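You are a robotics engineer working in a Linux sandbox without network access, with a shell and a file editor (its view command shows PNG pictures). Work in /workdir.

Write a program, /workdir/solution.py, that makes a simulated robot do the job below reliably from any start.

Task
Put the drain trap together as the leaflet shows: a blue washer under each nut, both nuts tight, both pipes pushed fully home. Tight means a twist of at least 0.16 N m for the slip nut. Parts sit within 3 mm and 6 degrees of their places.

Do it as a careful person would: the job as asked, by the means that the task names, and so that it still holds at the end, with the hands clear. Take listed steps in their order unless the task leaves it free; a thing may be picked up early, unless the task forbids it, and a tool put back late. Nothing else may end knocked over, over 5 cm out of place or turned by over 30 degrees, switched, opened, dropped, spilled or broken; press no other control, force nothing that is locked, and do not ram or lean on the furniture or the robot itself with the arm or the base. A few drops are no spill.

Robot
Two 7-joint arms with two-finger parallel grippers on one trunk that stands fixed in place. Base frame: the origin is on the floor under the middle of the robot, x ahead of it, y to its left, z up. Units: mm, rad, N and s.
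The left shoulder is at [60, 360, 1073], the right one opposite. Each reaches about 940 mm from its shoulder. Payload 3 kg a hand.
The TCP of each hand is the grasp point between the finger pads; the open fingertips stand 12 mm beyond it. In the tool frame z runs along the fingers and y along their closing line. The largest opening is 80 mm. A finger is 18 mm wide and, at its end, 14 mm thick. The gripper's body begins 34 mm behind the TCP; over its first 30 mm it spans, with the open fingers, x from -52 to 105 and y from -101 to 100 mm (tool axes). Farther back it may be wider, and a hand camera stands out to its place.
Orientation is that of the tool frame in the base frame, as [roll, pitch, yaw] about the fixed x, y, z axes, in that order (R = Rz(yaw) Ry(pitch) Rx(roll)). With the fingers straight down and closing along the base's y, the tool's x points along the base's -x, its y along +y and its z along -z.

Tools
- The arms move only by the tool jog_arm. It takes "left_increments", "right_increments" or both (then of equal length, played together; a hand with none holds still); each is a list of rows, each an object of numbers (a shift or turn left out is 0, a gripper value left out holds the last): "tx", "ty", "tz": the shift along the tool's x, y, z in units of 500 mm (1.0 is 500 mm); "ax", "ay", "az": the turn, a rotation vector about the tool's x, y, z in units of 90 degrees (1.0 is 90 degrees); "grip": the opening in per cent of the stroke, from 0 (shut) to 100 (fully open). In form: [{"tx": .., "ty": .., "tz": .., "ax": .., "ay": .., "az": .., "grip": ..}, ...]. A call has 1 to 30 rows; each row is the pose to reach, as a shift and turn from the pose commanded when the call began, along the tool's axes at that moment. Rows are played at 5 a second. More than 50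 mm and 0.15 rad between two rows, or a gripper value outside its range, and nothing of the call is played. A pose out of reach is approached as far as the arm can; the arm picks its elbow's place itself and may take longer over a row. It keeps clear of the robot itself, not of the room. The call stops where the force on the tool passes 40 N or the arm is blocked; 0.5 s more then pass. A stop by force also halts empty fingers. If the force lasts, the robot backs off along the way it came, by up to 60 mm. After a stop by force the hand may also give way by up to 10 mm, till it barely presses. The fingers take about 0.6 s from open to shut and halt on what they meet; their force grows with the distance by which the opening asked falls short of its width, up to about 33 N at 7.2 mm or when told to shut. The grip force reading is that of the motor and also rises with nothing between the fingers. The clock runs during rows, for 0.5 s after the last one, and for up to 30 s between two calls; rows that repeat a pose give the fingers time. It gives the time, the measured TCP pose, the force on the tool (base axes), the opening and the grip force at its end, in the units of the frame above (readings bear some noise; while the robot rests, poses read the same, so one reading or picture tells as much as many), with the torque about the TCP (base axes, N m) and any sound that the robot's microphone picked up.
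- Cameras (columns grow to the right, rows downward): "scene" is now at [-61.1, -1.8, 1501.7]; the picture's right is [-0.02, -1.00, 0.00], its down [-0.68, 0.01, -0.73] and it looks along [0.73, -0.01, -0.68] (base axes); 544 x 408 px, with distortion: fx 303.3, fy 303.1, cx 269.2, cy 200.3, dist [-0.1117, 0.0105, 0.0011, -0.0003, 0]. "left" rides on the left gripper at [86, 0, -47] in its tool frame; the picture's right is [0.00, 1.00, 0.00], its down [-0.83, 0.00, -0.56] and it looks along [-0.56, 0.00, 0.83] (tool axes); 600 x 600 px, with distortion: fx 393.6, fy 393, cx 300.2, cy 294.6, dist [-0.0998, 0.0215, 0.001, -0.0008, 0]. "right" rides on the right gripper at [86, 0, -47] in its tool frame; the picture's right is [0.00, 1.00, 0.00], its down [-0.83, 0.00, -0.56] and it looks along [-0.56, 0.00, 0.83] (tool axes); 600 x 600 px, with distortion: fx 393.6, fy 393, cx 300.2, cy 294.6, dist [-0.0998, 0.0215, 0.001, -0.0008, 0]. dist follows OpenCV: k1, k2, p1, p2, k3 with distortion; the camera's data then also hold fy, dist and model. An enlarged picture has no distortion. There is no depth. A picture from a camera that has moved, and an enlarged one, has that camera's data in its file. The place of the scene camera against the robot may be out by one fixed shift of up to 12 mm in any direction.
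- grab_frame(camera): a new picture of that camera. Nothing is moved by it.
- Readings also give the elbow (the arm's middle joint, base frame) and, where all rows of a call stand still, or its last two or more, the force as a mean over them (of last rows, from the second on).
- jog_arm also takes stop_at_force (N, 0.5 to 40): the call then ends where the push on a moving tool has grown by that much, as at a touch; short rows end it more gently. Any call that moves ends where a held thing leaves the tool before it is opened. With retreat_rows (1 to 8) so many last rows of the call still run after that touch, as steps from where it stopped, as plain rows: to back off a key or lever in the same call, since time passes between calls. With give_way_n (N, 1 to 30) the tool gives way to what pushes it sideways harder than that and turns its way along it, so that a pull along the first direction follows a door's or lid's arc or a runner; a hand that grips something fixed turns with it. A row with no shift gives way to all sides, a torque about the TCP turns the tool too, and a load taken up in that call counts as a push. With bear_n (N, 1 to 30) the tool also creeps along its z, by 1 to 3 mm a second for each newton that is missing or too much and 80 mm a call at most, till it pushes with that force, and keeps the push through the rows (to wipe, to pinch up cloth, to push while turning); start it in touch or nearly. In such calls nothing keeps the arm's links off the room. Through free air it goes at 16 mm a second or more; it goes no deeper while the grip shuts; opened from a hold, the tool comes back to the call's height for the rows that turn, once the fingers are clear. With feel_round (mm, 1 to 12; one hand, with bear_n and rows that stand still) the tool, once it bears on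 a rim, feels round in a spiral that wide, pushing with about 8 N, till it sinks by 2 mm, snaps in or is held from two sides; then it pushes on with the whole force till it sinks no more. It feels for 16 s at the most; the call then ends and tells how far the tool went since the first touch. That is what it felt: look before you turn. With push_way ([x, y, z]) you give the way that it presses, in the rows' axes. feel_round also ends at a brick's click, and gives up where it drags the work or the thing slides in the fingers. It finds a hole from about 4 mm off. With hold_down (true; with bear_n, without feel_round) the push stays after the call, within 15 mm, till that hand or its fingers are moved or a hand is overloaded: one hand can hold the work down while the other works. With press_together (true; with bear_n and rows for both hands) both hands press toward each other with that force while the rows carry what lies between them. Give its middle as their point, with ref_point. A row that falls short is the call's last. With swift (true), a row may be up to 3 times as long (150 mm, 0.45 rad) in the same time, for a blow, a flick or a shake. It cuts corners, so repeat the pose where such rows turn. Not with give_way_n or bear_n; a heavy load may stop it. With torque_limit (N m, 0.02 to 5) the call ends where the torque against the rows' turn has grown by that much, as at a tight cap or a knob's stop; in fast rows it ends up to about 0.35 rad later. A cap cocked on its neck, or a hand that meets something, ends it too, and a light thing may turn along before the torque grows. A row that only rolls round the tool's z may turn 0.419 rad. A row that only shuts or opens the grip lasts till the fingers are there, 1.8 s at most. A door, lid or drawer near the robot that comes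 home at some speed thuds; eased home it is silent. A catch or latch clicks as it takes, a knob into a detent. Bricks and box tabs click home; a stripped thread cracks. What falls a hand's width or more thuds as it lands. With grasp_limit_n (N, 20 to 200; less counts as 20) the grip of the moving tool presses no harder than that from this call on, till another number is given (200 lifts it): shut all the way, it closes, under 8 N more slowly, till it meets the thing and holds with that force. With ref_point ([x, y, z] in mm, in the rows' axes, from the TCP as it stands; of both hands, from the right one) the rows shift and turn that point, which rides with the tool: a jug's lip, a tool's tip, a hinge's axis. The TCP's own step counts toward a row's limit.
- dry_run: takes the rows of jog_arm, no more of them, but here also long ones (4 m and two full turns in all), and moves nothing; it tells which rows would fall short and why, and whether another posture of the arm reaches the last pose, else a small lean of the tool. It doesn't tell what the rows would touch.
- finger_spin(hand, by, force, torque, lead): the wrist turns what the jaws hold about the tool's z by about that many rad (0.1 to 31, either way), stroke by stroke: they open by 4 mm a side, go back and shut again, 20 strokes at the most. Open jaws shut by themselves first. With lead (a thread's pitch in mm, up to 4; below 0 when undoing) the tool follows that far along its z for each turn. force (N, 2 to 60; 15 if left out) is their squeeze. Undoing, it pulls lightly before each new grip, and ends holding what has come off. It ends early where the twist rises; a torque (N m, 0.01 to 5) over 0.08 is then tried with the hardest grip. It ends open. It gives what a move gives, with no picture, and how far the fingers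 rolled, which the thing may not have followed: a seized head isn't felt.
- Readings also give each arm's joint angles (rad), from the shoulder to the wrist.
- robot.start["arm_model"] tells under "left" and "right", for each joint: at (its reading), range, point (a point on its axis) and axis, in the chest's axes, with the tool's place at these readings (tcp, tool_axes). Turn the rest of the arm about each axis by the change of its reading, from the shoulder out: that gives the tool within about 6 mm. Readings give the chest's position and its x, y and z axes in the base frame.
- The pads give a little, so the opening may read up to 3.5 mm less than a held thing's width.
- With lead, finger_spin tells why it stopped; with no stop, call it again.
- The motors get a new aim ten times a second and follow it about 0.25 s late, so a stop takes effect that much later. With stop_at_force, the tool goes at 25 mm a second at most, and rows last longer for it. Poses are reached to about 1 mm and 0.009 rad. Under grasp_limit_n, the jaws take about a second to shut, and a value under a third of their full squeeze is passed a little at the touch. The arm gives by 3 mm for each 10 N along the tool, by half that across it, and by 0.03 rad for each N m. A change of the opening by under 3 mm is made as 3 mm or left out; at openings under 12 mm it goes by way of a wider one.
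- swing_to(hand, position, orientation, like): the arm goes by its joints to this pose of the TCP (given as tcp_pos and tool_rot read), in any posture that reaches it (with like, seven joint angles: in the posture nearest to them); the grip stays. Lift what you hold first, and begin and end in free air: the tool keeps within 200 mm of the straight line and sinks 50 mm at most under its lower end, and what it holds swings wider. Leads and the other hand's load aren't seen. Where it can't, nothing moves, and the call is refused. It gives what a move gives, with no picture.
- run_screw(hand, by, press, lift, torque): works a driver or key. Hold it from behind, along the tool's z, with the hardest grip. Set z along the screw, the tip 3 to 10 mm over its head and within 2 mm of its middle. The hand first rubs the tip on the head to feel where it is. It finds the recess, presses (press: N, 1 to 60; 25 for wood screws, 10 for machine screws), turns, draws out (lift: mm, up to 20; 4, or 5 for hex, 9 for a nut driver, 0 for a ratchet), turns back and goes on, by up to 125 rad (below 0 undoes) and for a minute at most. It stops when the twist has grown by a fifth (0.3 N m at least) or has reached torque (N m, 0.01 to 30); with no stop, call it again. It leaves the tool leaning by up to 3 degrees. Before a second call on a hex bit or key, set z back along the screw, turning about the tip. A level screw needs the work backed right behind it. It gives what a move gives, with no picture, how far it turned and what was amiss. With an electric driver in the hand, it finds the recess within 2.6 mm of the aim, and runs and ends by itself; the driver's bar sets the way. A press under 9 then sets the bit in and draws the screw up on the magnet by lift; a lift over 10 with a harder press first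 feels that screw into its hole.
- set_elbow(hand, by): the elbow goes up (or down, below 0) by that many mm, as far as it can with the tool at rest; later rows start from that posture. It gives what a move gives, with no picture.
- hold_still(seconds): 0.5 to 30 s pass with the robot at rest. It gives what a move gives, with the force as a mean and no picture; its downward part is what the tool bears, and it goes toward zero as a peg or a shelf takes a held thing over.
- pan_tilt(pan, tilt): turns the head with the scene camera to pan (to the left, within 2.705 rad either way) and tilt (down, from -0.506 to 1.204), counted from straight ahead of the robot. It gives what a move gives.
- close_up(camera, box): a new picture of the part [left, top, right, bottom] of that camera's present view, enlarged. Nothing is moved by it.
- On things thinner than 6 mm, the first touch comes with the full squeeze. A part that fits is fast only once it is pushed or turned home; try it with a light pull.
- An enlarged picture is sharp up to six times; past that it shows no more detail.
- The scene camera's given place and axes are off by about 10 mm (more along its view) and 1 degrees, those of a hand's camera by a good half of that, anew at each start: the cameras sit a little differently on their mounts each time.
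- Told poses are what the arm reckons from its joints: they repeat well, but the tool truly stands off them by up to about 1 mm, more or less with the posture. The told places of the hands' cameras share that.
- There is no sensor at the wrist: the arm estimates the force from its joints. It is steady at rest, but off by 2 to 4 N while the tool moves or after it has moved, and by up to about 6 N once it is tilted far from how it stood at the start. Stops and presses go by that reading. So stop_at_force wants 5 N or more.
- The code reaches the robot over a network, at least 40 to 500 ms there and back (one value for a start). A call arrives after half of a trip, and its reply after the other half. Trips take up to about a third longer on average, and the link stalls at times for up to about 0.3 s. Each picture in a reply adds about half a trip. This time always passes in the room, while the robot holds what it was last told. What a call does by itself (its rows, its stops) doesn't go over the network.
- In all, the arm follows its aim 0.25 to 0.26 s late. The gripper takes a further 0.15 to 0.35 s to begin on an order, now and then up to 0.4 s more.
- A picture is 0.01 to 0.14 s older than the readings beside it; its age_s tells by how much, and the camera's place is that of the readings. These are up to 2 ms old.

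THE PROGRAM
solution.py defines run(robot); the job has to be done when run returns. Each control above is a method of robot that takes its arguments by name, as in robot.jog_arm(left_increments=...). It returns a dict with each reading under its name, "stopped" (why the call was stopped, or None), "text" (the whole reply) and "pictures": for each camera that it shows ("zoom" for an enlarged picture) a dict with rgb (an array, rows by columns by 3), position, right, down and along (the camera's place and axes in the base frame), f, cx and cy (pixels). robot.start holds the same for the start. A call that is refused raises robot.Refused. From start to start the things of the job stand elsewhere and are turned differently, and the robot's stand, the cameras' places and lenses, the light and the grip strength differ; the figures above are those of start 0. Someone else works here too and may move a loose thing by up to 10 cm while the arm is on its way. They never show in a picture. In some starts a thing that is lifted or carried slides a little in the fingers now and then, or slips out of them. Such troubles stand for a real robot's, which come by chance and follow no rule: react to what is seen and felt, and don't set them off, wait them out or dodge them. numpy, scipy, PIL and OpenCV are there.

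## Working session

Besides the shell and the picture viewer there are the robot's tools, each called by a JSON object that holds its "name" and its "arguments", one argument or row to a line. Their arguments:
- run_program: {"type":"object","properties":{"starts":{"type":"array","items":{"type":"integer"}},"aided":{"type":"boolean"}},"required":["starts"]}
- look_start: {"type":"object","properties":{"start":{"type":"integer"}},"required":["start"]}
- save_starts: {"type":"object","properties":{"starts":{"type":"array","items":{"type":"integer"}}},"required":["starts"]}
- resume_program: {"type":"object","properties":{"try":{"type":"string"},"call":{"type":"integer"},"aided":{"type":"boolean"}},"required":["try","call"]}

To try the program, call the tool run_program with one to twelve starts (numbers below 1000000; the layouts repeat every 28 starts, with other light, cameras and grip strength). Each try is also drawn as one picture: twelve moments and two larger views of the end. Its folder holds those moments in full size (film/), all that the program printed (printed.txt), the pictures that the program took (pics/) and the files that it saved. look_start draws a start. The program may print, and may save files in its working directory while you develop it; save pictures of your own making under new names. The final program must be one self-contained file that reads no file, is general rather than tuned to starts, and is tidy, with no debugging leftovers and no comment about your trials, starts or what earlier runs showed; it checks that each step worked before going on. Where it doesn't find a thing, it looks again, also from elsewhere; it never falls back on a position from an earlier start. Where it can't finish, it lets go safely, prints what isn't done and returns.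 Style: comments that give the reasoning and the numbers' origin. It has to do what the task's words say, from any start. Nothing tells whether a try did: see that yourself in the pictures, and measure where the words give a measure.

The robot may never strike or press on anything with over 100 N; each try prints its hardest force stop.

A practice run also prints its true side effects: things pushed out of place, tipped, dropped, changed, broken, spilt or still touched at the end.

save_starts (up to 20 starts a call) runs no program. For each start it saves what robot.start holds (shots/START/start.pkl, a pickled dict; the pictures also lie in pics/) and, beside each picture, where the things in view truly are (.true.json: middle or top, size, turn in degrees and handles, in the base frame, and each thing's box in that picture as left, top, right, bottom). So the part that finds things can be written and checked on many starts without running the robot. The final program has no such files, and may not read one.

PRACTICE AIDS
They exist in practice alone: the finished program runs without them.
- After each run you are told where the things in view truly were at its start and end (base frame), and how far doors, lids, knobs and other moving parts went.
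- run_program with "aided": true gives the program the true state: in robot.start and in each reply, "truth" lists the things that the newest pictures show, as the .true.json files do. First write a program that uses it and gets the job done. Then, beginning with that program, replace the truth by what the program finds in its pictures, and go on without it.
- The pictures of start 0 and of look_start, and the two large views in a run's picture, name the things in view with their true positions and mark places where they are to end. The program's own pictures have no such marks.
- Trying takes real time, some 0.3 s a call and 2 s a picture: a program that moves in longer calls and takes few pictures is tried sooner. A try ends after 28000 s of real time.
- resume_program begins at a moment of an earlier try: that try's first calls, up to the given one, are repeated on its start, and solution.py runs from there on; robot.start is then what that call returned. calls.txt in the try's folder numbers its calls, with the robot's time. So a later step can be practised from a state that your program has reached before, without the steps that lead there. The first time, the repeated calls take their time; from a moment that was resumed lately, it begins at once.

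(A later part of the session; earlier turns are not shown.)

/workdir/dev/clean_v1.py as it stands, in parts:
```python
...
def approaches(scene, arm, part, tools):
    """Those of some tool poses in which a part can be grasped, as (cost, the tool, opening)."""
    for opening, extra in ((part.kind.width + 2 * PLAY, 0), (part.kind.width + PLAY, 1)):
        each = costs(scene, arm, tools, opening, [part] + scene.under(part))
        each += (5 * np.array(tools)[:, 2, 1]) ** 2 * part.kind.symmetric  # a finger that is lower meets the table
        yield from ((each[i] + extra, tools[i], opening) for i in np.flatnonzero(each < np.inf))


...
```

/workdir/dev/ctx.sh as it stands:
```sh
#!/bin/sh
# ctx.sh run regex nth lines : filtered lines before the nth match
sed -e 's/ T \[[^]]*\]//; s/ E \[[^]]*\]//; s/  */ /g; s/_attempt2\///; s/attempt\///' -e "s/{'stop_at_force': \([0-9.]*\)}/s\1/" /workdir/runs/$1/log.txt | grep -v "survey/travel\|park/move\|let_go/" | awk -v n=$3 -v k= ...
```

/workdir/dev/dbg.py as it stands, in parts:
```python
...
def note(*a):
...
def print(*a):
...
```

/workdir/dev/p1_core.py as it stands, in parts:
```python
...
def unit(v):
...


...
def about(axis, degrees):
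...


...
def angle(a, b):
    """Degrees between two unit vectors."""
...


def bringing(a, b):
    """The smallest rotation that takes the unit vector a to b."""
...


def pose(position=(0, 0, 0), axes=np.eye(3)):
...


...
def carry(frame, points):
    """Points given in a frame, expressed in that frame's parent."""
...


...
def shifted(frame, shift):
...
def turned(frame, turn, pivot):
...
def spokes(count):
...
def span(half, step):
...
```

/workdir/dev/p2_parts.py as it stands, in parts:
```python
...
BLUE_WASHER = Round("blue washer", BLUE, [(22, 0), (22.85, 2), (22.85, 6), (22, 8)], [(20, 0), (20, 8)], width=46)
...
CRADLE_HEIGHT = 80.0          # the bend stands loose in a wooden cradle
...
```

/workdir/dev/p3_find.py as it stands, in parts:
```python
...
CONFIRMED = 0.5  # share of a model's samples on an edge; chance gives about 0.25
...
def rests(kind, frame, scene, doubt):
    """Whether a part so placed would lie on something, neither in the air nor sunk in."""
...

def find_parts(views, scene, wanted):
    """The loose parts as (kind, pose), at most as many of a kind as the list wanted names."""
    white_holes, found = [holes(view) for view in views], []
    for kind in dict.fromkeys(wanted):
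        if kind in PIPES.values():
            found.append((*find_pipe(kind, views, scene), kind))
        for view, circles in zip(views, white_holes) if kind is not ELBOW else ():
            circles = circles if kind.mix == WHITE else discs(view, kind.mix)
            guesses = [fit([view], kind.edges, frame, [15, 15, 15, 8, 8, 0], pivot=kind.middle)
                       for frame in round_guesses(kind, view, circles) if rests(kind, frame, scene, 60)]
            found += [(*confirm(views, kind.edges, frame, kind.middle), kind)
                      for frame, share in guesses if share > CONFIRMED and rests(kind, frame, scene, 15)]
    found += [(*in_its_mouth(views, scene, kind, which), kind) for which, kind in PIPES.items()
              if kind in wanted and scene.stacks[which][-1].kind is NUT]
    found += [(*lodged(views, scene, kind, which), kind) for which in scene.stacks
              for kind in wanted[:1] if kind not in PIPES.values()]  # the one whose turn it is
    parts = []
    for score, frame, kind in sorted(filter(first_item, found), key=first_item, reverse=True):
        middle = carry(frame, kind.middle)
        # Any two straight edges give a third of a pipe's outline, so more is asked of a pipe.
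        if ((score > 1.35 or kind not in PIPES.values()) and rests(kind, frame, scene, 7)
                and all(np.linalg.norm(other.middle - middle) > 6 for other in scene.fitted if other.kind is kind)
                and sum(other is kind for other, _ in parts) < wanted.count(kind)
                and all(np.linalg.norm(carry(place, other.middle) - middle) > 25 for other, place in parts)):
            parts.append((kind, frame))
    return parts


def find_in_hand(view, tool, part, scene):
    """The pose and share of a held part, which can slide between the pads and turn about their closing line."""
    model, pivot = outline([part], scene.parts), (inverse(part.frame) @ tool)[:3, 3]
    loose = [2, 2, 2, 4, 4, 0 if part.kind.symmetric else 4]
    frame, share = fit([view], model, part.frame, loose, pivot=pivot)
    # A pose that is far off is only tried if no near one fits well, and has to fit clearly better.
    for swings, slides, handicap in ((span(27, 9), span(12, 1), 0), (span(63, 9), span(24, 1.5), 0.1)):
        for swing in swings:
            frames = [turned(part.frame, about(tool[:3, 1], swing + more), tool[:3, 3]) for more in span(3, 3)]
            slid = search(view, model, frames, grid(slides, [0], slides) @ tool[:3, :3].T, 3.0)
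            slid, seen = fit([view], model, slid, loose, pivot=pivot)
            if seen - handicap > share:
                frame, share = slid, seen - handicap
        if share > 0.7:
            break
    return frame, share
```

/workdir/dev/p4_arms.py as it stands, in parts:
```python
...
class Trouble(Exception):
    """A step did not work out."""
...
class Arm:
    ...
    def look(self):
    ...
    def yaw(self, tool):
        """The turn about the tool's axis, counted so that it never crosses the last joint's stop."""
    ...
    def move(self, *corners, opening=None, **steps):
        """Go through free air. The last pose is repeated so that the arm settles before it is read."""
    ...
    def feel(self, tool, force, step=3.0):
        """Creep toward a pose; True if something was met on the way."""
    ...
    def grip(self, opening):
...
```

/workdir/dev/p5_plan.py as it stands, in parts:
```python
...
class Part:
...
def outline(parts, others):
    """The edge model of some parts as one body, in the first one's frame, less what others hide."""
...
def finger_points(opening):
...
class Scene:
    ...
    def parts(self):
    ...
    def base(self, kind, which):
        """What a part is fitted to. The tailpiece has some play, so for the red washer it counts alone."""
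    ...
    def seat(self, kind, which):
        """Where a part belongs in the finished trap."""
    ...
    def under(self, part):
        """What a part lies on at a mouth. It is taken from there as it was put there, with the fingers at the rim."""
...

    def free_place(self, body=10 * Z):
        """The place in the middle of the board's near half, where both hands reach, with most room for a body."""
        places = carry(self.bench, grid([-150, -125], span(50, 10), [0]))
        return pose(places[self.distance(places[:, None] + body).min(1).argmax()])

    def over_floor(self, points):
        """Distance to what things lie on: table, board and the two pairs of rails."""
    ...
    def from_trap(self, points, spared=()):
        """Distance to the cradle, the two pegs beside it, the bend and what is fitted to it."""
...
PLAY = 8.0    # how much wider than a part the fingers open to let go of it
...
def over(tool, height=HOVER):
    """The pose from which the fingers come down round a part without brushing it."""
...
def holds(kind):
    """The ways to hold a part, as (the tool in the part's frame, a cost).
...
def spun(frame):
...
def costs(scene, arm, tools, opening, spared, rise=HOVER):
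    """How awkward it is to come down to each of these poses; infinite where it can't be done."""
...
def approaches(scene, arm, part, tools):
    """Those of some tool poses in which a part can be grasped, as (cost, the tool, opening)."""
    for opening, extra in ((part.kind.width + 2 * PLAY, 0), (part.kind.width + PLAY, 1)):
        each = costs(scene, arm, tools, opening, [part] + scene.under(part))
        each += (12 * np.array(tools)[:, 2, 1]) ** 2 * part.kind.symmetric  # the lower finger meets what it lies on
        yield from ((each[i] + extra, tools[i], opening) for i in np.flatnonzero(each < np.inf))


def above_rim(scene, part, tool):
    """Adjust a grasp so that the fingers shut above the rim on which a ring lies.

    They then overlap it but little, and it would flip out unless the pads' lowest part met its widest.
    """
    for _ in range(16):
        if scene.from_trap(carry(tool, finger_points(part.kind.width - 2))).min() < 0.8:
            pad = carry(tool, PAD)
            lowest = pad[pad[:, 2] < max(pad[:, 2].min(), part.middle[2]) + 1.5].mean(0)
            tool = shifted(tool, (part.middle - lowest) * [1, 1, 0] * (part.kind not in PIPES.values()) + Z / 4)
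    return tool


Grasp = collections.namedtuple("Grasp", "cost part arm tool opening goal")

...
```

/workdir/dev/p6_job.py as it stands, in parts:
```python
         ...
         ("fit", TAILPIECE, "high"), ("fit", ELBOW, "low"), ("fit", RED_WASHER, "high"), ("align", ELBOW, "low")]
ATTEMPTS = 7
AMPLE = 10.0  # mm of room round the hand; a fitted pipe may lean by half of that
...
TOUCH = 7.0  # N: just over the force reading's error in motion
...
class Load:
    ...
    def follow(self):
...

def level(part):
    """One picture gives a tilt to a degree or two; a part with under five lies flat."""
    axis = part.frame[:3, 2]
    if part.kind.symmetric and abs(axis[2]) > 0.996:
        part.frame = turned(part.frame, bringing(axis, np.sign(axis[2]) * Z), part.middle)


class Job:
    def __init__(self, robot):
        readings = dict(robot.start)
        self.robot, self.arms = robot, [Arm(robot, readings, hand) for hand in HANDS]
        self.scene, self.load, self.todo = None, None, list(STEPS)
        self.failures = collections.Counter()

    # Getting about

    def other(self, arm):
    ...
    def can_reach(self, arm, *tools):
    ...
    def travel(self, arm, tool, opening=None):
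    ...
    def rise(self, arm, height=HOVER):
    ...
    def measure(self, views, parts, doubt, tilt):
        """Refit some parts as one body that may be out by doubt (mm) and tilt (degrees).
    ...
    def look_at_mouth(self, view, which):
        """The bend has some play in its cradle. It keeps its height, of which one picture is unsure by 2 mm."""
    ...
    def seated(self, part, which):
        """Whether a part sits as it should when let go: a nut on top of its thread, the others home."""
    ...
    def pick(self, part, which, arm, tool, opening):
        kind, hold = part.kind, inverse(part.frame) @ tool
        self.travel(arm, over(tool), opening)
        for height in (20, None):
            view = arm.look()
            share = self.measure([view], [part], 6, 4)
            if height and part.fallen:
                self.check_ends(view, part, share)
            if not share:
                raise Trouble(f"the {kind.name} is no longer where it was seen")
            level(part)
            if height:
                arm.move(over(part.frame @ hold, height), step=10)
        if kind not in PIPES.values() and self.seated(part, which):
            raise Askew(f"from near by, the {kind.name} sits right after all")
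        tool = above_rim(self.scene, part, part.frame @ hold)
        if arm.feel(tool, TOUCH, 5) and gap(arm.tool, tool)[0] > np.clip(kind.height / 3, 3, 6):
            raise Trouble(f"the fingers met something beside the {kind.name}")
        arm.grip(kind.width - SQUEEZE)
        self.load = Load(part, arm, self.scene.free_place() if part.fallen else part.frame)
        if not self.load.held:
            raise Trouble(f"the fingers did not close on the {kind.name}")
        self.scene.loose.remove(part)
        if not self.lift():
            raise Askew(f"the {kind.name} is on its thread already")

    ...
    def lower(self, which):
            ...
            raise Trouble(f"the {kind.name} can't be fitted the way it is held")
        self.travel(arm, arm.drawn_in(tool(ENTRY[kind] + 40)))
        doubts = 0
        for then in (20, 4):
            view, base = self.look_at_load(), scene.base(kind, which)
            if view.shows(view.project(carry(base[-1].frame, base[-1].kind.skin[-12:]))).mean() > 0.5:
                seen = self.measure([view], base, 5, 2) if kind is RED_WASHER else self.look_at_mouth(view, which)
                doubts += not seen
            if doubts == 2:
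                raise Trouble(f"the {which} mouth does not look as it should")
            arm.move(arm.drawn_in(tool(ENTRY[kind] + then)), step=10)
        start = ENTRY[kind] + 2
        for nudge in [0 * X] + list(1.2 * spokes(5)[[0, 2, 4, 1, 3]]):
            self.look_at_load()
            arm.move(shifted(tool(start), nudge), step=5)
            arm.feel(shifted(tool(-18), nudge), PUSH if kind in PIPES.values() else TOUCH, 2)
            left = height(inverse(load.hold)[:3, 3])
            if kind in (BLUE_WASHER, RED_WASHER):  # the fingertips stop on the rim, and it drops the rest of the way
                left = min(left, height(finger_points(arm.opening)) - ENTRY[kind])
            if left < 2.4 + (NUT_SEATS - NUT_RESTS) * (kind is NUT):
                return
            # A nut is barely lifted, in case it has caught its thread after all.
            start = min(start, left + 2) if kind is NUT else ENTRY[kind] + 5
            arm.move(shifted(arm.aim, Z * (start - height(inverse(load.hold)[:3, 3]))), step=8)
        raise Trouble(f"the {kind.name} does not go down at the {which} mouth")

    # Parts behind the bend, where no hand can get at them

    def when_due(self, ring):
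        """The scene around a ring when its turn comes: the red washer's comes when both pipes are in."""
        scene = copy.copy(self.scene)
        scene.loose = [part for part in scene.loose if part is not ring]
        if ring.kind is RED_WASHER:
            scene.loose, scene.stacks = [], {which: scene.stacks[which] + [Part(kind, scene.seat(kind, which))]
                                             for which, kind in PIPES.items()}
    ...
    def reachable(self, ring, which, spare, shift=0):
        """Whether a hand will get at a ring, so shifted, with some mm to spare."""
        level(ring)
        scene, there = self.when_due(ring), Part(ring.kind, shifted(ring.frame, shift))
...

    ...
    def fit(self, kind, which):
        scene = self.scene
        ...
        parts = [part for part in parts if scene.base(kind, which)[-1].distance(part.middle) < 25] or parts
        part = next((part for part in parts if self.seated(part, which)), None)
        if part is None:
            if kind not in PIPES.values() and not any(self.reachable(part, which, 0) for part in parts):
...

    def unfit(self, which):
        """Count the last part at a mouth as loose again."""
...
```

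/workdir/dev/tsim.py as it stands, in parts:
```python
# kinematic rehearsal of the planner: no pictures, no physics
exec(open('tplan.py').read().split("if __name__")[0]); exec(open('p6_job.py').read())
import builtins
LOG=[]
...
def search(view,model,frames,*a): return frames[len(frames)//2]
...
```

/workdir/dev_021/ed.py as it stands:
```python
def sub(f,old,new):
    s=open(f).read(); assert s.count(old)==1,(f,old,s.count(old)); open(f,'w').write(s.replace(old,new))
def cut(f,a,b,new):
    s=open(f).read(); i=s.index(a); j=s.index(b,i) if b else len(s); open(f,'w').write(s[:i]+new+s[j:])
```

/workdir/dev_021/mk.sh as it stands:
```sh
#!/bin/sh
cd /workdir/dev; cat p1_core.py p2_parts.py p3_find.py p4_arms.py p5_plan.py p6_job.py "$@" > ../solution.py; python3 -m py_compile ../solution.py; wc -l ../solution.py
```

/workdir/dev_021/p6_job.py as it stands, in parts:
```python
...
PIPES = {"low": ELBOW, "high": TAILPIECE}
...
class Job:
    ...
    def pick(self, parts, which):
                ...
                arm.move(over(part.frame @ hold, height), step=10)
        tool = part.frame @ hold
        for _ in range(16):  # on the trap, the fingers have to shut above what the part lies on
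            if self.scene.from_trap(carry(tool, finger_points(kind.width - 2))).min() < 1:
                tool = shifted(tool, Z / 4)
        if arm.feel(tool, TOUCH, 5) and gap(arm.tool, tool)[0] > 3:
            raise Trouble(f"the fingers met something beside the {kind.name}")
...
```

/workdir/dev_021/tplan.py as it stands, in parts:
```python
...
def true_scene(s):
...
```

View /workdir/pics/m.png

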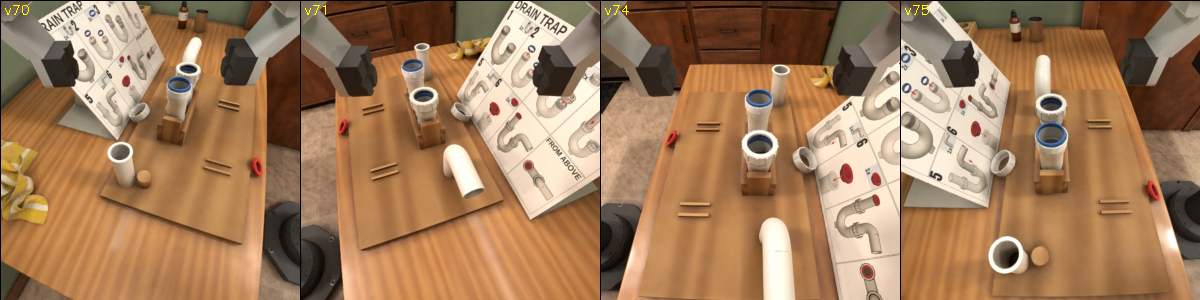

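```bash
cd /workdir/dev; cat > picks.py <<'EOF'
import re,sys,glob
for f in sorted(sum([glob.glob(f'../runs/{r}_start*/log.txt') for r in sys.argv[1:]],[])):
    L=open(f).read().split('\n')
    for i,l in enumerate(L):
        if 'pick/grip' in l:
            pre=L[max(0,i-6):i]; seat=[x for x in pre if x.startswith('SEAT False blue')]
            if not seat: continue
            fitl=[x for x in pre if ' fit ' in x][-1]; m=re.search(r'blue_washer \[(.*?)\].*axis \[(.*?)\].*share (\S+)',fitl)
            p=list(map(float,m[1].split())); a=[float(x)/57.3 for x in m[2].split()]; az=(max(0,1-a[0]**2-a[1]**2))**.5
            t=re.search(r'\[(.*?)\] y(\S+) t(\S+) F.* o (\S+)',l); tcp=eval(t[1])
            import math; yaw=math.radians(float(t[2]))
            along=a[0]*math.cos(yaw)+a[1]*math.sin(yaw); across=-a[0]*math.sin(yaw)+a[1]*math.cos(yaw)
            nxt=[x for x in L[i:i+40] if x.startswith(('PRINT','STEP','DROP'))][:1]
            print(f[8:20],i,'tilt',seat[-1].split()[-1],'along %.0f across %.1f'%(math.degrees(math.asin(along)),math.degrees(across)),'tool t',t[3],'dz %.1f'%(tcp[2]-p[2]-4*az),'stop' if any('STOP' in x for x in pre) else '','o',t[4],nxt[0][:45] if nxt else '')
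EOF
python3 picks.py 029 030
```

```text
029_start30/ 107 tilt 16.7 along -16 across 3.4 tool t 16.6 dz 13.5  o 44.4 STEP 85 fit slip nut low real 283
029_start33/ 107 tilt 16.4 along 16 across -5.1 tool t 7.7 dz 13.4  o 44.1 STEP 85 fit slip nut low real 266
029_start34/ 108 tilt 9.7 along -9 across 4.6 tool t 18.9 dz 14.7  o 43.9 STEP 85 fit slip nut low real 252
029_start35/ 112 tilt 7.4 along -7 across -1.1 tool t 7.7 dz 12.5  o 44.3 PRINT the blue washer has slid to the fingert
029_start35/ 138 tilt 7.9 along -8 across -0.4 tool t 7.8 dz 12.3  o 44.7 STEP 99 fit slip nut low real 297
029_start36/ 109 tilt 8.5 along -8 across 2.1 tool t 8.5 dz 13.1  o 44.5 STEP 85 fit slip nut low real 262
029_start38/ 155 tilt 17.1 along -17 across 0.7 tool t 22.0 dz 12.7  o 31.9 PRINT the fingers did not close on the blue w
029_start39/ 110 tilt 13.2 along 12 across 4.6 tool t 5.6 dz 13.1  o 44.7 STEP 86 fit slip nut low real 218
029_start40/ 111 tilt 8.7 along 9 across -0.5 tool t 6.2 dz 12.2  o 44.6 STEP 86 fit slip nut low real 252
029_start53/ 109 tilt 17.1 along -16 across 5.6 tool t 31.8 dz 14.5  o 32.0 PRINT the fingers did not close on the blue w
030_start30/ 77 tilt 17.0 along -17 across -2.8 tool t 27.2 dz 13.5  o 44.6 DROP blue washer [-0.53 -2.88 15.09] 13.88946
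030_start30/ 124 tilt 7.5 along 7 across 3.0 tool t 13.4 dz 14.0  o 44.4 STEP 94 fit blue washer high real 397
030_start30/ 203 tilt 9.8 along 10 across 0.2 tool t 0.3 dz 11.6  o 44.4 DROP blue washer [ 1.07 -2.08 12.47] 9.565743
030_start31/ 79 tilt 12.3 along 12 across -4.1 tool t 5.4 dz 13.0  o 44.4 DROP blue washer [ 4.3  -0.29 19.92] 2.677678
030_start32/ 76 tilt 17.6 along 17 across 3.0 tool t 7.9 dz 12.4  o 44.9 DROP blue washer [-0.2  -2.77 13.44] 12.41854
030_start32/ 122 tilt 7.1 along -6 across 2.8 tool t 11.6 dz 13.3  o 44.9 STEP 94 fit blue washer high real 366
030_start35/ 81 tilt 13.8 along 14 across 1.6 tool t 11.4 dz 12.6  o 44.3 DROP blue washer [ 4.5   2.45 14.06] 4.858196
030_start35/ 125 tilt 10.8 along -11 across 1.5 tool t 20.7 dz 13.3  o 44.5 STEP 94 fit blue washer high real 378
030_start35/ 200 tilt 12.8 along -13 across -0.7 tool t 12.8 dz 11.9  o 44.5 DROP blue washer [ 0.64  1.92 20.63] 13.87658
030_start38/ 77 tilt 8.4 along -8 across -3.5 tool t 22.9 dz 14.4  o 31.9 PRINT the fingers did not close on the blue w
030_start38/ 141 tilt 5.5 along 5 across 2.4 tool t 5.7 dz 12.9  o 44.4 STEP 112 fit blue washer high real 431
030_start39/ 78 tilt 13.8 along -14 across 0.3 tool t 23.8 dz 12.4  o 44.0 DROP blue washer [ 1.1   4.13 19.62] 5.888686
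030_start39/ 124 tilt 15.2 along -15 across -1.0 tool t 25.0 dz 13.1  o 44.0 STEP 94 fit blue washer high real 359
030_start41/ 77 tilt 8.3 along -7 across -4.0 tool t 17.9 dz 13.2  o 43.7 DROP blue washer [ 4.   -1.45 17.65] 5.682507
030_start41/ 129 tilt 17.8 along -18 across -2.5 tool t 27.7 dz 13.3  o 44.1 PRINT the blue washer does not sit right at t
030_start41/ 187 tilt 9.8 along 9 across -3.0 tool t 6.4 dz 12.6  o 44.6 PRINT the left hand did not get through: stop
030_start43/ 78 tilt 9.9 along -10 across 0.1 tool t 15.0 dz 12.5  o 31.6 PRINT the fingers did not close on the blue w
030_start43/ 103 tilt 47.6 along -48 across 0.5 tool t 27.7 dz 9.4  o 32.0 PRINT the fingers did not close on the blue w
030_start43/ 133 tilt 73.6 along 74 across -0.1 tool t 6.3 dz 7.6  o 44.8 PRINT the other hand can't take the blue wash
030_start43/ 211 tilt 12.1 along 12 across -1.1 tool t 3.1 dz 12.1  o 44.8 STEP 157 fit blue washer high real 865
030_start43/ 287 tilt 16.3 along 16 across -0.5 tool t 8.6 dz 11.7  o 44.2 DROP blue washer [-3.36 -5.78 21.59] 17.44938
030_start43/ 331 tilt 16.8 along -17 across 0.9 tool t 27.1 dz 12.1  o 43.2 PRINT the blue washer has slid to the fingert
030_start46/ 76 tilt 12.7 along -13 across -2.0 tool t 17.5 dz 13.0  o 44.0 DROP blue washer [-1.06 -3.33 19.82] 5.318185
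030_start46/ 125 tilt 15.6 along 15 across 2.5 tool t 5.5 dz 12.1  o 44.8 PRINT the blue washer does not sit right at t
030_start50/ 77 tilt 12.8 along 13 across -0.7 tool t 7.9 dz 10.7  o 33.2 PRINT the fingers did not close on the blue w
030_start50/ 119 tilt 13.9 along -14 across 1.0 tool t 14.0 dz 12.2  o 43.2 PRINT the blue washer is not seen in the fing
030_start50/ 161 tilt 10.7 along -10 across -2.1 tool t 15.7 dz 13.1  o 32.0 PRINT the fingers did not close on the blue w
030_start50/ 186 tilt 47.4 along 47 across -2.0 tool t 12.2 dz 8.5  o 31.4 PRINT the fingers did not close on the blue w
030_start50/ 225 tilt 104.8 along 75 across -1.1 tool t 25.4 dz 5.6  o 44.8 PRINT the other hand can't take the blue wash
030_start53/ 97 tilt 10.9 along -11 across -2.3 tool t 20.8 dz 13.9  o 43.7 DROP blue washer [-2.75 -4.77 12.48] 9.673510
030_start53/ 144 tilt 16.3 along 16 across 3.9 tool t 5.9 dz 12.2  o 44.6 STEP 113 fit blue washer high real 454
030_start53/ 220 tilt 13.5 along -13 across 0.8 tool t 18.8 dz 12.5  o 31.9 PRINT the fingers did not close on the blue w
030_start54/ 76 tilt 5.8 along -4 across 4.4 tool t 14.4 dz 14.1  o 44.4 DROP blue washer [ 1.59  4.78 14.94] 13.61423
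030_start54/ 121 tilt 7.1 along -7 across -0.7 tool t 17.1 dz 12.6  o 32.1 PRINT the fingers did not close on the blue w
030_start54/ 226 tilt 9.0 along -9 across 0.0 tool t 14.2 dz 12.9  o 44.0 DROP blue washer [-3.6   1.63 15.03] 14.40464
030_start54/ 276 tilt 10.9 along 11 across 0.4 tool t 4.2 dz 12.0  o 44.7 STEP 194 fit slip nut low real 767
```

```bash
cd /workdir/dev; for r in 54 43 50 38 53; do echo == $r; ./ctx.sh 030_start$r "did not close" 1 45 170 | grep "TRUE slip washer \[[78]\|mouth \[\|pick/grip\|pick/_xfeel\| fit .*blue\|TRUE trap" | tail -8; done
```

```text
== 54
 TRUE slip washer [794.0, -25.0, 897.0] yaw -96.0 tilt 14 [886.0, 909.0]
 TRUE slip washer [795.0, -28.0, 878.0] yaw -96.0 tilt 7 [871.0, 886.0]
 fit 17 view 28 blue_washer [795.45 -26.78 873.5 ] d [ 0.83 0.28 -1.25] axis [-3.22 -6.31] yaw -2.8 share 0.96
 fit 18 view 29 blue_washer [795.21 -26.93 873.84] d [-0.24 -0.16 0.33] axis [-3.22 -6.27] yaw -2.8 share 0.95
 79 165.4 take/pick/_xfeel/feel r s7.0 [795.5, -26.7, 889.9] y57.5 t17.1 F [-0.9, -0.2, -0.4] o 62.0 0.0 
 80 166.6 fit/take/pick/grip r [795.0, -26.5, 890.4] y57.3 t17.1 F [-1.3, -0.8, -0.8] o 32.1 0.1 
 TRUE trap bend [791.0, 16.0, 832.0] yaw -90.0 tilt 0 [758.0, 906.0]
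 TRUE trap board [742.0, 16.0, 789.0] yaw -90.0 tilt 0 [740.0, 838.0]
== 43
 TRUE slip washer [793.0, -30.0, 883.0] yaw -94.0 tilt 0 [879.0, 887.0]
 TRUE slip washer [790.0, -28.0, 898.0] yaw -92.0 tilt 24 [882.0, 914.0]
 TRUE slip washer [796.0, -28.0, 878.0] yaw -91.0 tilt 9 [869.0, 888.0]
 fit 10 view 18 blue_washer [797.23 -26.71 873.61] d [ 0.85 0.9 -1.51] axis [-8.37 -4.99] yaw 1.6 share 0.97
 fit 11 view 19 blue_washer [797.44 -26.32 873.51] d [ 0.2 0.39 -0.1 ] axis [-8.42 -5.17] yaw 1.6 share 0.90
 49 102.9 take/pick/_xfeel/feel r s7.0 [798.4, -26.3, 889.6] y32.1 t15.0 F [-0.3, 0.3, 3.3] o 61.6 0.1 
 50 104.3 fit/take/pick/grip r [798.3, -26.4, 890.0] y32.1 t15.0 F [-0.9, 0.2, 2.0] o 31.6 0.1 
 TRUE slip washer [794.0, -32.0, 883.0] yaw 161.0 tilt 122 [855.0, 911.0]
== 50
 TRUE slip washer [790.0, -127.0, 879.0] yaw -97.0 tilt 13 [868.0, 890.0]
 fit 9 view 18 blue_washer [ 789.08 -127.62 873.8 ] d [-0.3 0.25 -0.47] axis [10.2 -7.49] yaw -2.0 share 0.98
 fit 10 view 19 blue_washer [ 789.12 -127.74 874.08] d [ 0.04 -0.12 0.27] axis [10.27 -7.52] yaw -2.0 share 0.99
 49 122.3 take/pick/_xfeel/feel r s7.0 [790.4, -128.3, 889.1] y-32.7 t7.9 F [0.8, -1.1, 0.9] o 62.0 0.1 
 50 123.7 fit/take/pick/grip r [790.0, -133.4, 888.7] y-33.0 t7.9 F [-2.7, -9.3, 0.4] o 33.2 5.4 
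 TRUE slip washer [796.0, -126.0, 884.0] yaw 25.0 tilt 98 [854.0, 915.0]
 TRUE trap bend [795.0, -83.0, 832.0] yaw -90.0 tilt 1 [757.0, 908.0]
 TRUE trap board [745.0, -84.0, 789.0] yaw -90.0 tilt 0 [740.0, 838.0]
== 38
 fit 8 view 13 blue_washer [793.09 -29.98 879.65] d [ 0.2 0.01 -0.08] axis [-0.23 0.04] yaw 0.2 share 0.97
 TRUE slip washer [792.0, -30.0, 882.0] yaw -96.0 tilt 0 [878.0, 886.0]
 TRUE slip washer [795.0, -33.0, 899.0] yaw -96.0 tilt 11 [889.0, 909.0]
 TRUE slip washer [796.0, -31.0, 878.0] yaw -97.0 tilt 8 [870.0, 886.0]
 fit 9 view 18 blue_washer [796.85 -32.81 873.65] d [ 0.78 -0.69 -0.95] axis [-7.27 4.09] yaw -2.0 share 0.95
 fit 10 view 19 blue_washer [796.76 -32.69 873.94] d [-0.09 0.11 0.29] axis [-7.41 3.91] yaw -2.0 share 0.95
 49 102.5 take/pick/_xfeel/feel l s7.0 [796.1, -33.6, 892.0] y-52.7 t22.7 F [0.6, -2.1, 0.9] o 61.9 0.1 
 50 103.6 fit/take/pick/grip l [796.3, -33.5, 892.3] y-52.7 t22.9 F [0.4, -2.8, 1.7] o 31.9 0.1 ['heard: thud']
== 53
 TRUE slip washer [794.0, 61.0, 927.0] yaw -87.0 tilt 22 [911.0, 942.0]
 TRUE slip washer [798.0, 59.0, 909.0] yaw -94.0 tilt 13 [898.0, 919.0]
 fit 38 view 51 blue_washer [799.55 57.64 903.88] d [ 1.28 -0.3 -1.3 ] axis [-12.41 5.14] yaw 0.6 share 0.94
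 fit 39 view 52 blue_washer [800. 57.5 904.08] d [ 0.45 -0.14 0.2 ] axis [-12.26 5.3 ] yaw 0.6 share 0.90
 150 315.4 take/pick/_xfeel/feel l s7.0 [799.9, 57.2, 920.2] y-20.1 t18.8 F [0.1, -1.6, 0.3] o 61.9 0.2 
 151 316.7 fit/take/pick/grip l [799.8, 57.0, 920.5] y-20.0 t18.8 F [0.4, -1.1, 1.2] o 31.9 0.0 
 TRUE slip washer [792.0, 49.0, 915.0] yaw 29.0 tilt 120 [885.0, 945.0]
 TRUE slip washer [794.0, -30.0, 877.0] yaw 135.0 tilt 0 [873.0, 881.0]
```

```bash
cd /workdir/dev; cat > /tmp/e.py <<'EOF'
exec(open('ed.py').read())
# the plain raise again
cut('p5_plan.py','def above_rim','Grasp = collections','')
sub('p6_job.py','''        tool = above_rim(self.scene, part, part.frame @ hold)
''','''        tool = part.frame @ hold
        for _ in range(16):  # on the trap, the fingers have to shut above what the part lies on
            if self.scene.from_trap(carry(tool, finger_points(kind.width - 2))).min() < 1:
                tool = shifted(tool, Z / 4)
''')
sub('p5_plan.py','(12 * np.array(tools)[:, 2, 1]) ** 2 * part.kind.symmetric  # the lower finger meets what it lies on','(5 * np.array(tools)[:, 2, 1]) ** 2 * part.kind.symmetric  # a finger that is lower meets the table')
# levelling
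cut('p6_job.py','def level(part):','class Job:','')
sub('p5_plan.py','''    def free_place(self''','''    def level(self, part):
        """One picture gives a tilt to a degree or two; a part with under five lies flat, unless it hangs on a rim."""
        axis = part.frame[:3, 2]
        if part.kind.symmetric and abs(axis[2]) > 0.996 and not self.under(part):
            part.frame = turned(part.frame, bringing(axis, np.sign(axis[2]) * Z), part.middle)

    def free_place(self''')
s=open('p6_job.py').read().replace('            level(part)','            self.scene.level(part)').replace('        level(ring)','        self.scene.level(ring)'); open('p6_job.py','w').write(s)
sub('p6_job.py','''            if doubts == 2:
''','''            if doubts == 2:
                if base[-1].kind is BLUE_WASHER:
                    self.unfit(which)
''')
sub('p6_job.py','''        part = next((part for part in parts if self.seated(part, which)), None)
''','''        if kind is BLUE_WASHER and scene.stacks[which][0] in scene.under(parts[0]):
            for _ in range(3):
                if not self.seated(parts[0], which) and angle(parts[0].frame[:3, 2], Z) < 25:
                    self.slide_home(parts[0], which)
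        part = next((part for part in parts if self.seated(part, which)), None)
''')
sub('p6_job.py','''    # Parts behind the bend''','''    def slide_home(self, washer, which):
        """A washer that hangs on the rim offers little to grip, but a push at its high side slides it in."""
        scene, kind = self.scene, washer.kind
        downhill, lifted = unit(washer.frame[:3, 2] * [1, 1, 0]), 4.5 * Z  # the fingertips pass 3 mm over the rim

        def start():
            seat = scene.seat(kind, which)
            return shifted(seat @ hold, lifted + downhill * (downhill @ (washer.middle - seat[:3, 3])))

        ways = []
        for arm, (lean, cost), spin in itertools.product(self.arms, holds(kind), spun(pose())):
            hold = spin @ lean
            if abs(start()[:3, 1] @ downhill) > 0.99:
                ways.append((cost + costs(scene, arm, [start()], kind.width + 2 * PLAY, [washer])[0], arm, hold))
        for cost, arm, hold in sorted(ways, key=first_item):
            if cost < np.inf and self.can_reach(arm, over(start()), start()):
                break
        else:
            return
        self.travel(arm, over(start()), kind.width + PLAY)
        for height in (25, 10):
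            view = arm.look()
            if not self.measure([view], [washer], 4, 4):
                raise Trouble(f"the {kind.name} is no longer where it was seen")
            self.look_at_mouth(view, which)
            arm.move(over(start(), height), step=10)
        arm.feel(start(), TOUCH)
        arm.feel(shifted(scene.seat(kind, which) @ hold, lifted + downhill * (arm.opening - kind.width + 1) / 2), TOUCH, 1)
        arm.move(shifted(arm.aim, -downhill * PLAY / 2), step=2)
        self.rise(arm)
        if not self.measure([arm.look()], [washer], 8, 10):
            raise Trouble(f"the {kind.name} did not stay at the {which} mouth")

    # Parts behind the bend''')
sub('p6_job.py','ATTEMPTS = 7','ATTEMPTS = 10')
sub('p3_find.py','''    parts = []
    for score, frame, kind in sorted(filter(first_item, found), key=first_item, reverse=True):
        middle = carry(frame, kind.middle)
        # Any two straight edges give a third of a pipe's outline, so more is asked of a pipe.
        if ((score > 1.35 or kind not in PIPES.values()) and rests(kind, frame, scene, 7)
                and all(np.linalg.norm(other.middle - middle) > 6 for other in scene.fitted if other.kind is kind)
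                and sum(other is kind for other, _ in parts) < wanted.count(kind)
                and all(np.linalg.norm(carry(place, other.middle) - middle) > 25 for other, place in parts)):
''','''    parts = []
    for score, frame, kind in sorted(filter(first_item, found), key=first_item, reverse=True):
        middle = carry(frame, kind.middle)
        if (sum(other is kind for other, _ in parts) < wanted.count(kind)
                and all(np.linalg.norm(other.middle - middle) > 6 for other in scene.fitted if other.kind is kind)
                and all(np.linalg.norm(carry(place, other.middle) - middle) > 25 for other, place in parts)
                and rests(kind, frame, scene, 7) and convincing(views, scene, Part(kind, frame), score)):
''')
sub('p3_find.py','''def find_parts(views''','''def convincing(views, scene, part, score):
    """More is asked of a find where a chance match is likely."""
    if part.kind in PIPES.values():  # any two straight edges give a third of its outline
        return score > 1.35
    if scene.over_floor(part.middle) > CRADLE_HEIGHT:  # the mouths are full of circles, but in sight of all views
        return fit(views, outline([part], scene.fitted), part.frame, 6 * [1], (2.5, 1.5))[1] > 0.9 * CONFIRMED
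    return True


def find_parts(views''')
EOF
python3 /tmp/e.py; grep -n "level(" p*.py; export OMP_NUM_THREADS=1; python3 tf11.py 030_start35:68:12 030_start35:81:4 029_start39:72:4 029_start39:49:4 029_start39:38:4 | grep -v "^ " > /tmp/a.txt & python3 tf11.py 030_start39:64:8 029_start38:40:8 029_start53:27:4 030_start32:66:4 | grep -v "^ " > /tmp/b.txt; wait; cat /tmp/a.txt /tmp/b.txt
```

```text
p5_plan.py:98:    def level(self, part):
p6_job.py:193:            self.scene.level(part)
p6_job.py:223:            self.scene.level(part)
p6_job.py:421:        self.scene.level(ring)
030_start35:68:12  27s
030_start35:81:4  20s
029_start39:72:4 sli[792, 59, 933]t75 17s
029_start39:49:4 sli[793, -31, 881] sli[684, -208, 768] 13s
029_start39:38:4 sli[791, -31, 878]t15 sli[684, -208, 768] 12s
030_start39:64:8  18s
029_start38:40:8 blu[791, 56, 912]t56 sli[584, 129, 764]t31 sli[678, -195, 768] 18s
029_start53:27:4 blu[787, 59, 912]t61 sli[724, -189, 768] sli[634, 37, 768] 15s
030_start32:66:4 sli[784, 162, 906]t40 21s
```

```bash
cd /workdir/dev; cat > /tmp/e.py <<'EOF'
exec(open('ed.py').read())
cut('p6_job.py','    def slide_home','    # Parts behind the bend','''    def slide_home(self, washer, which):
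        """A washer that hangs on the rim offers little to grip, but a push at its high side slides it in."""
        scene, kind = self.scene, washer.kind
        downhill = unit(washer.frame[:3, 2] * [1, 1, 0])

        def tool(hold, past=None):
            """Round the washer, or so many mm past its seat, with the fingertips 3 mm over the rim."""
            seat = scene.seat(kind, which)
            past = downhill @ (washer.middle - seat[:3, 3]) if past is None else past
            return shifted(seat @ hold, past * downhill + 4.5 * Z)

        ways = [(cost + costs(scene, arm, [tool(spin @ hold)], kind.width + 2 * PLAY, [washer])[0], arm, spin @ hold)
                for arm in self.arms for hold, cost in holds(kind) for spin in spun(pose())
                if abs(tool(spin @ hold)[:3, 1] @ downhill) > 0.99]
        for cost, arm, hold in sorted(ways, key=first_item):
            if cost < np.inf and self.can_reach(arm, over(tool(hold)), tool(hold)):
                break
        else:
            return
        self.travel(arm, over(tool(hold)), kind.width + PLAY)
        for height in (25, 12):
            view = arm.look()
            if not self.measure([view], [washer], 4, 4):
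                raise Trouble(f"the {kind.name} is no longer where it was seen")
            self.look_at_mouth(view, which)
            arm.move(over(tool(hold), height), step=10)
        arm.feel(tool(hold), TOUCH)
        arm.feel(tool(hold, PLAY / 2 + 0.5), TOUCH, 1)  # it has half a millimetre of play in its recess
        arm.move(tool(hold, 0), step=2)
        self.rise(arm)
        view, before = arm.look(), washer.frame
        for washer.frame in (scene.seat(kind, which), before):
            if self.measure([view], [washer], 3, 6) > 0.8:
                return
        raise Trouble(f"the {kind.name} did not slide home at the {which} mouth")

''')
sub('p3_find.py','(span(27, 9), span(12, 1), 0)','(span(27, 9), span(12, 1), 0.03)')
sub('p3_find.py','# A pose that is far off is only tried if no near one fits well, and has to fit clearly better.','# The farther a pose is from the expected one, the better it has to fit; the far ones are tried last.')
EOF
python3 /tmp/e.py; cat > x_cock.py <<'EOF'
# practice only: let washers fall just over the mouth
_feel=Arm.feel; _X={}
_init=Job.__init__
def _xinit(self,robot):
    _init(self,robot); _X['job']=self; _X['left']=collections.Counter()
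    _X['rng']=np.random.default_rng(int(robot.start['pictures']['left']['rgb'].astype(int).sum()))
Job.__init__=_xinit
_att=Job.attempt
def _xatt(self):
    if self.todo[0][0]=='tighten': self.todo.clear(); return
    return _att(self)
Job.attempt=_xatt
def _xfeel(arm,tool,force,step=3.0):
    J=_X['job']; L=J.load; rng=_X['rng']
    if traceback.extract_stack()[-2].name=='lower' and _X['left'][J.todo[0]]<(2 if L.kind is BLUE_WASHER else 0):
        _X['left'][J.todo[0]]+=1; a=arm.aim; L.follow()
        off=spokes(36)[rng.integers(36)]*rng.uniform(2,6)+Z*rng.uniform(0,6); tilt=rng.uniform(0,5)
        arm.move(shifted(a,off),turned(shifted(a,off),about(a[:3,1],-tilt),L.part.middle+off)); note('DROP',L.kind.name,off,tilt)
        arm.grip(L.kind.width+8); J.robot.hold_still(seconds=1)
        raise Trouble('(fall)')
    return _feel(arm,tool,force,step)
Arm.feel=_xfeel
EOF
./mk.sh dbg.py x_cock.py; cat tplan.py | head -40; cat > tslide.py <<'EOF'
exec(open('tsim.py').read().split("if __name__=='__main__':\n    for s")[0])
for s in (0,3,4,22):
  for w in('low','high'):
    out=[]
    for h in range(0,180,30):
        sc,arms=true_scene(s); J=Job(arms[0].robot); J.scene=sc; LOG.clear(); J.robot.Refused=KeyError
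        for a in J.arms: a.job=J
        P=[p for p in sc.loose if p.kind is BLUE_WASHER][0]; seat=sc.seat(BLUE_WASHER,w); d=about(Z,h)@X
        P.frame=shifted(turned(seat,about(np.cross(Z,d),12),seat[:3,3]),-5*d+1.5*Z)
        J.slide_home(P,w); a=min(J.arms,key=lambda a:np.linalg.norm(a.aim[:3,3]-seat[:3,3]))
        out.append('%s y%.0f t%.0f%s'%(a.hand[0],a.yaw(a.aim),angle(a.aim[:3,2],-Z),LOG or '') if np.linalg.norm(a.aim[:3,3]-seat[:3,3])<100 else 'NONE')
    print(s,w,out)
EOF
OMP_NUM_THREADS=1 python3 tslide.py
```

```text
2042 ../solution.py
import sys,time
for f in('p1_core','p2_parts','p3_find','p4_arms','p5_plan','util'): exec(open(f+'.py').read())
NAME={'slip washer':BLUE_WASHER,'slip nut':NUT,'flange washer':RED_WASHER,'flanged tailpiece':TAILPIECE,'outlet elbow':ELBOW}
class R: pass
def true_scene(s):
    L={}
    for c in ('scene','left','right'):
        for t in json.load(open(f'../shots/{s}/pics/000_{c}.true.json'))['things']: L[(t['name'],tuple(t['centre']))]=t
    y0=[15,65,65,15,115,65,-85,65,115,-35,15,15,-35,65,15,15,-85,15,65,115,-85,15,-85,15,115,15,15,65][s]
    sc=Scene(pose([793,y0,758]))
    for t in L.values():
        k=NAME.get(t['name'])
        if k in(None,ELBOW,BLUE_WASHER): continue
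        A=about(Y,-t['tilt']) if k is not TAILPIECE else about(X,-t['tilt'])
        sc.loose.append(Part(k,pose(np.array(t['centre'])+[0,0,.3]-A@k.middle,A)))
    sc.loose+=[Part(ELBOW,pose([813,y0-159,758],about(Z,-90)@about(Y,3)))]+[Part(BLUE_WASHER,pose([668,y0+d,766])) for d in(-110,110)]
    r=R(); r.start=pickle.load(open(f'../shots/{s}/start.pkl','rb')); rd=dict(r.start)
    return sc,[Arm(r,rd,h) for h in HANDS]
if __name__=='__main__':
  for s in map(int,sys.argv[1:]):
    sc,arms=true_scene(s); t0=time.time(); line=f'{s:2d}'
    for kind,which,rise in((BLUE_WASHER,'low',45),(BLUE_WASHER,'high',45),(NUT,'low',55),(NUT,'high',55),(TAILPIECE,'high',75),(ELBOW,'low',75),(RED_WASHER,'high',50)):
        G=[(g[0],p) for p in sc.loose if p.kind is kind for g in [grasps(sc,arms,p,sc.seat(kind,which),sc.stacks[which],rise)] if g]
        if G:
            (c,a,tool,o),p=min(G,key=lambda e:e[0][0]); line+=f' | {a.hand[0]} {c:.0f} y{a.yaw(tool):.0f} l{angle(tool[:3,2],-Z):.0f}'
        else: line+=' | NONE'; p=[p for p in sc.loose if p.kind is kind][0]
        sc.loose.remove(p); p.frame=sc.seat(kind,which); sc.stacks[which].append(p)
        if kind is NUT:
            c,a,h,sp,d=strokes(sc,arms,which)[0]; line+=f' [{a.hand[0]} {c:.0f} y{(sp+90)%360-180} d{d} l{angle(h[:3,2],-Z):.0f} z{h[2,3]:.0f}]'
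    print(line,f'{time.time()-t0:.0f}s',flush=True)
0 low ['r y90 t10', 'l y-60 t10', 'r y-30 t10', 'r y0 t5', 'r y30 t10', 'r y60 t10']
0 high ['l y-90 t5', 'l y-60 t5', 'l y-30 t5', 'l y0 t5', 'l y30 t10', 'l y60 t10']
3 low ['r y90 t10', 'l y-60 t10', 'r y-30 t10', 'r y0 t5', 'r y30 t10', 'r y60 t10']
3 high ['l y-90 t5', 'l y-60 t5', 'l y-30 t5', 'l y0 t5', 'l y30 t10', 'l y60 t10']
4 low ['l y-90 t5', 'l y-60 t5', 'l y-30 t5', 'l y0 t5', 'l y30 t5', 'l y60 t5']
4 high ['l y-90 t0', 'l y-60 t0', 'l y-30 t0', 'l y0 t0', 'l y30 t0', 'l y60 t0']
22 low ['r y90 t0', 'r y-60 t0', 'r y-30 t0', 'r y0 t0', 'r y30 t0', 'r y60 t0']
22 high ['r y90 t10', 'r y-60 t10', 'r y-30 t10', 'r y0 t5', 'r y30 t5', 'r y60 t10']
```

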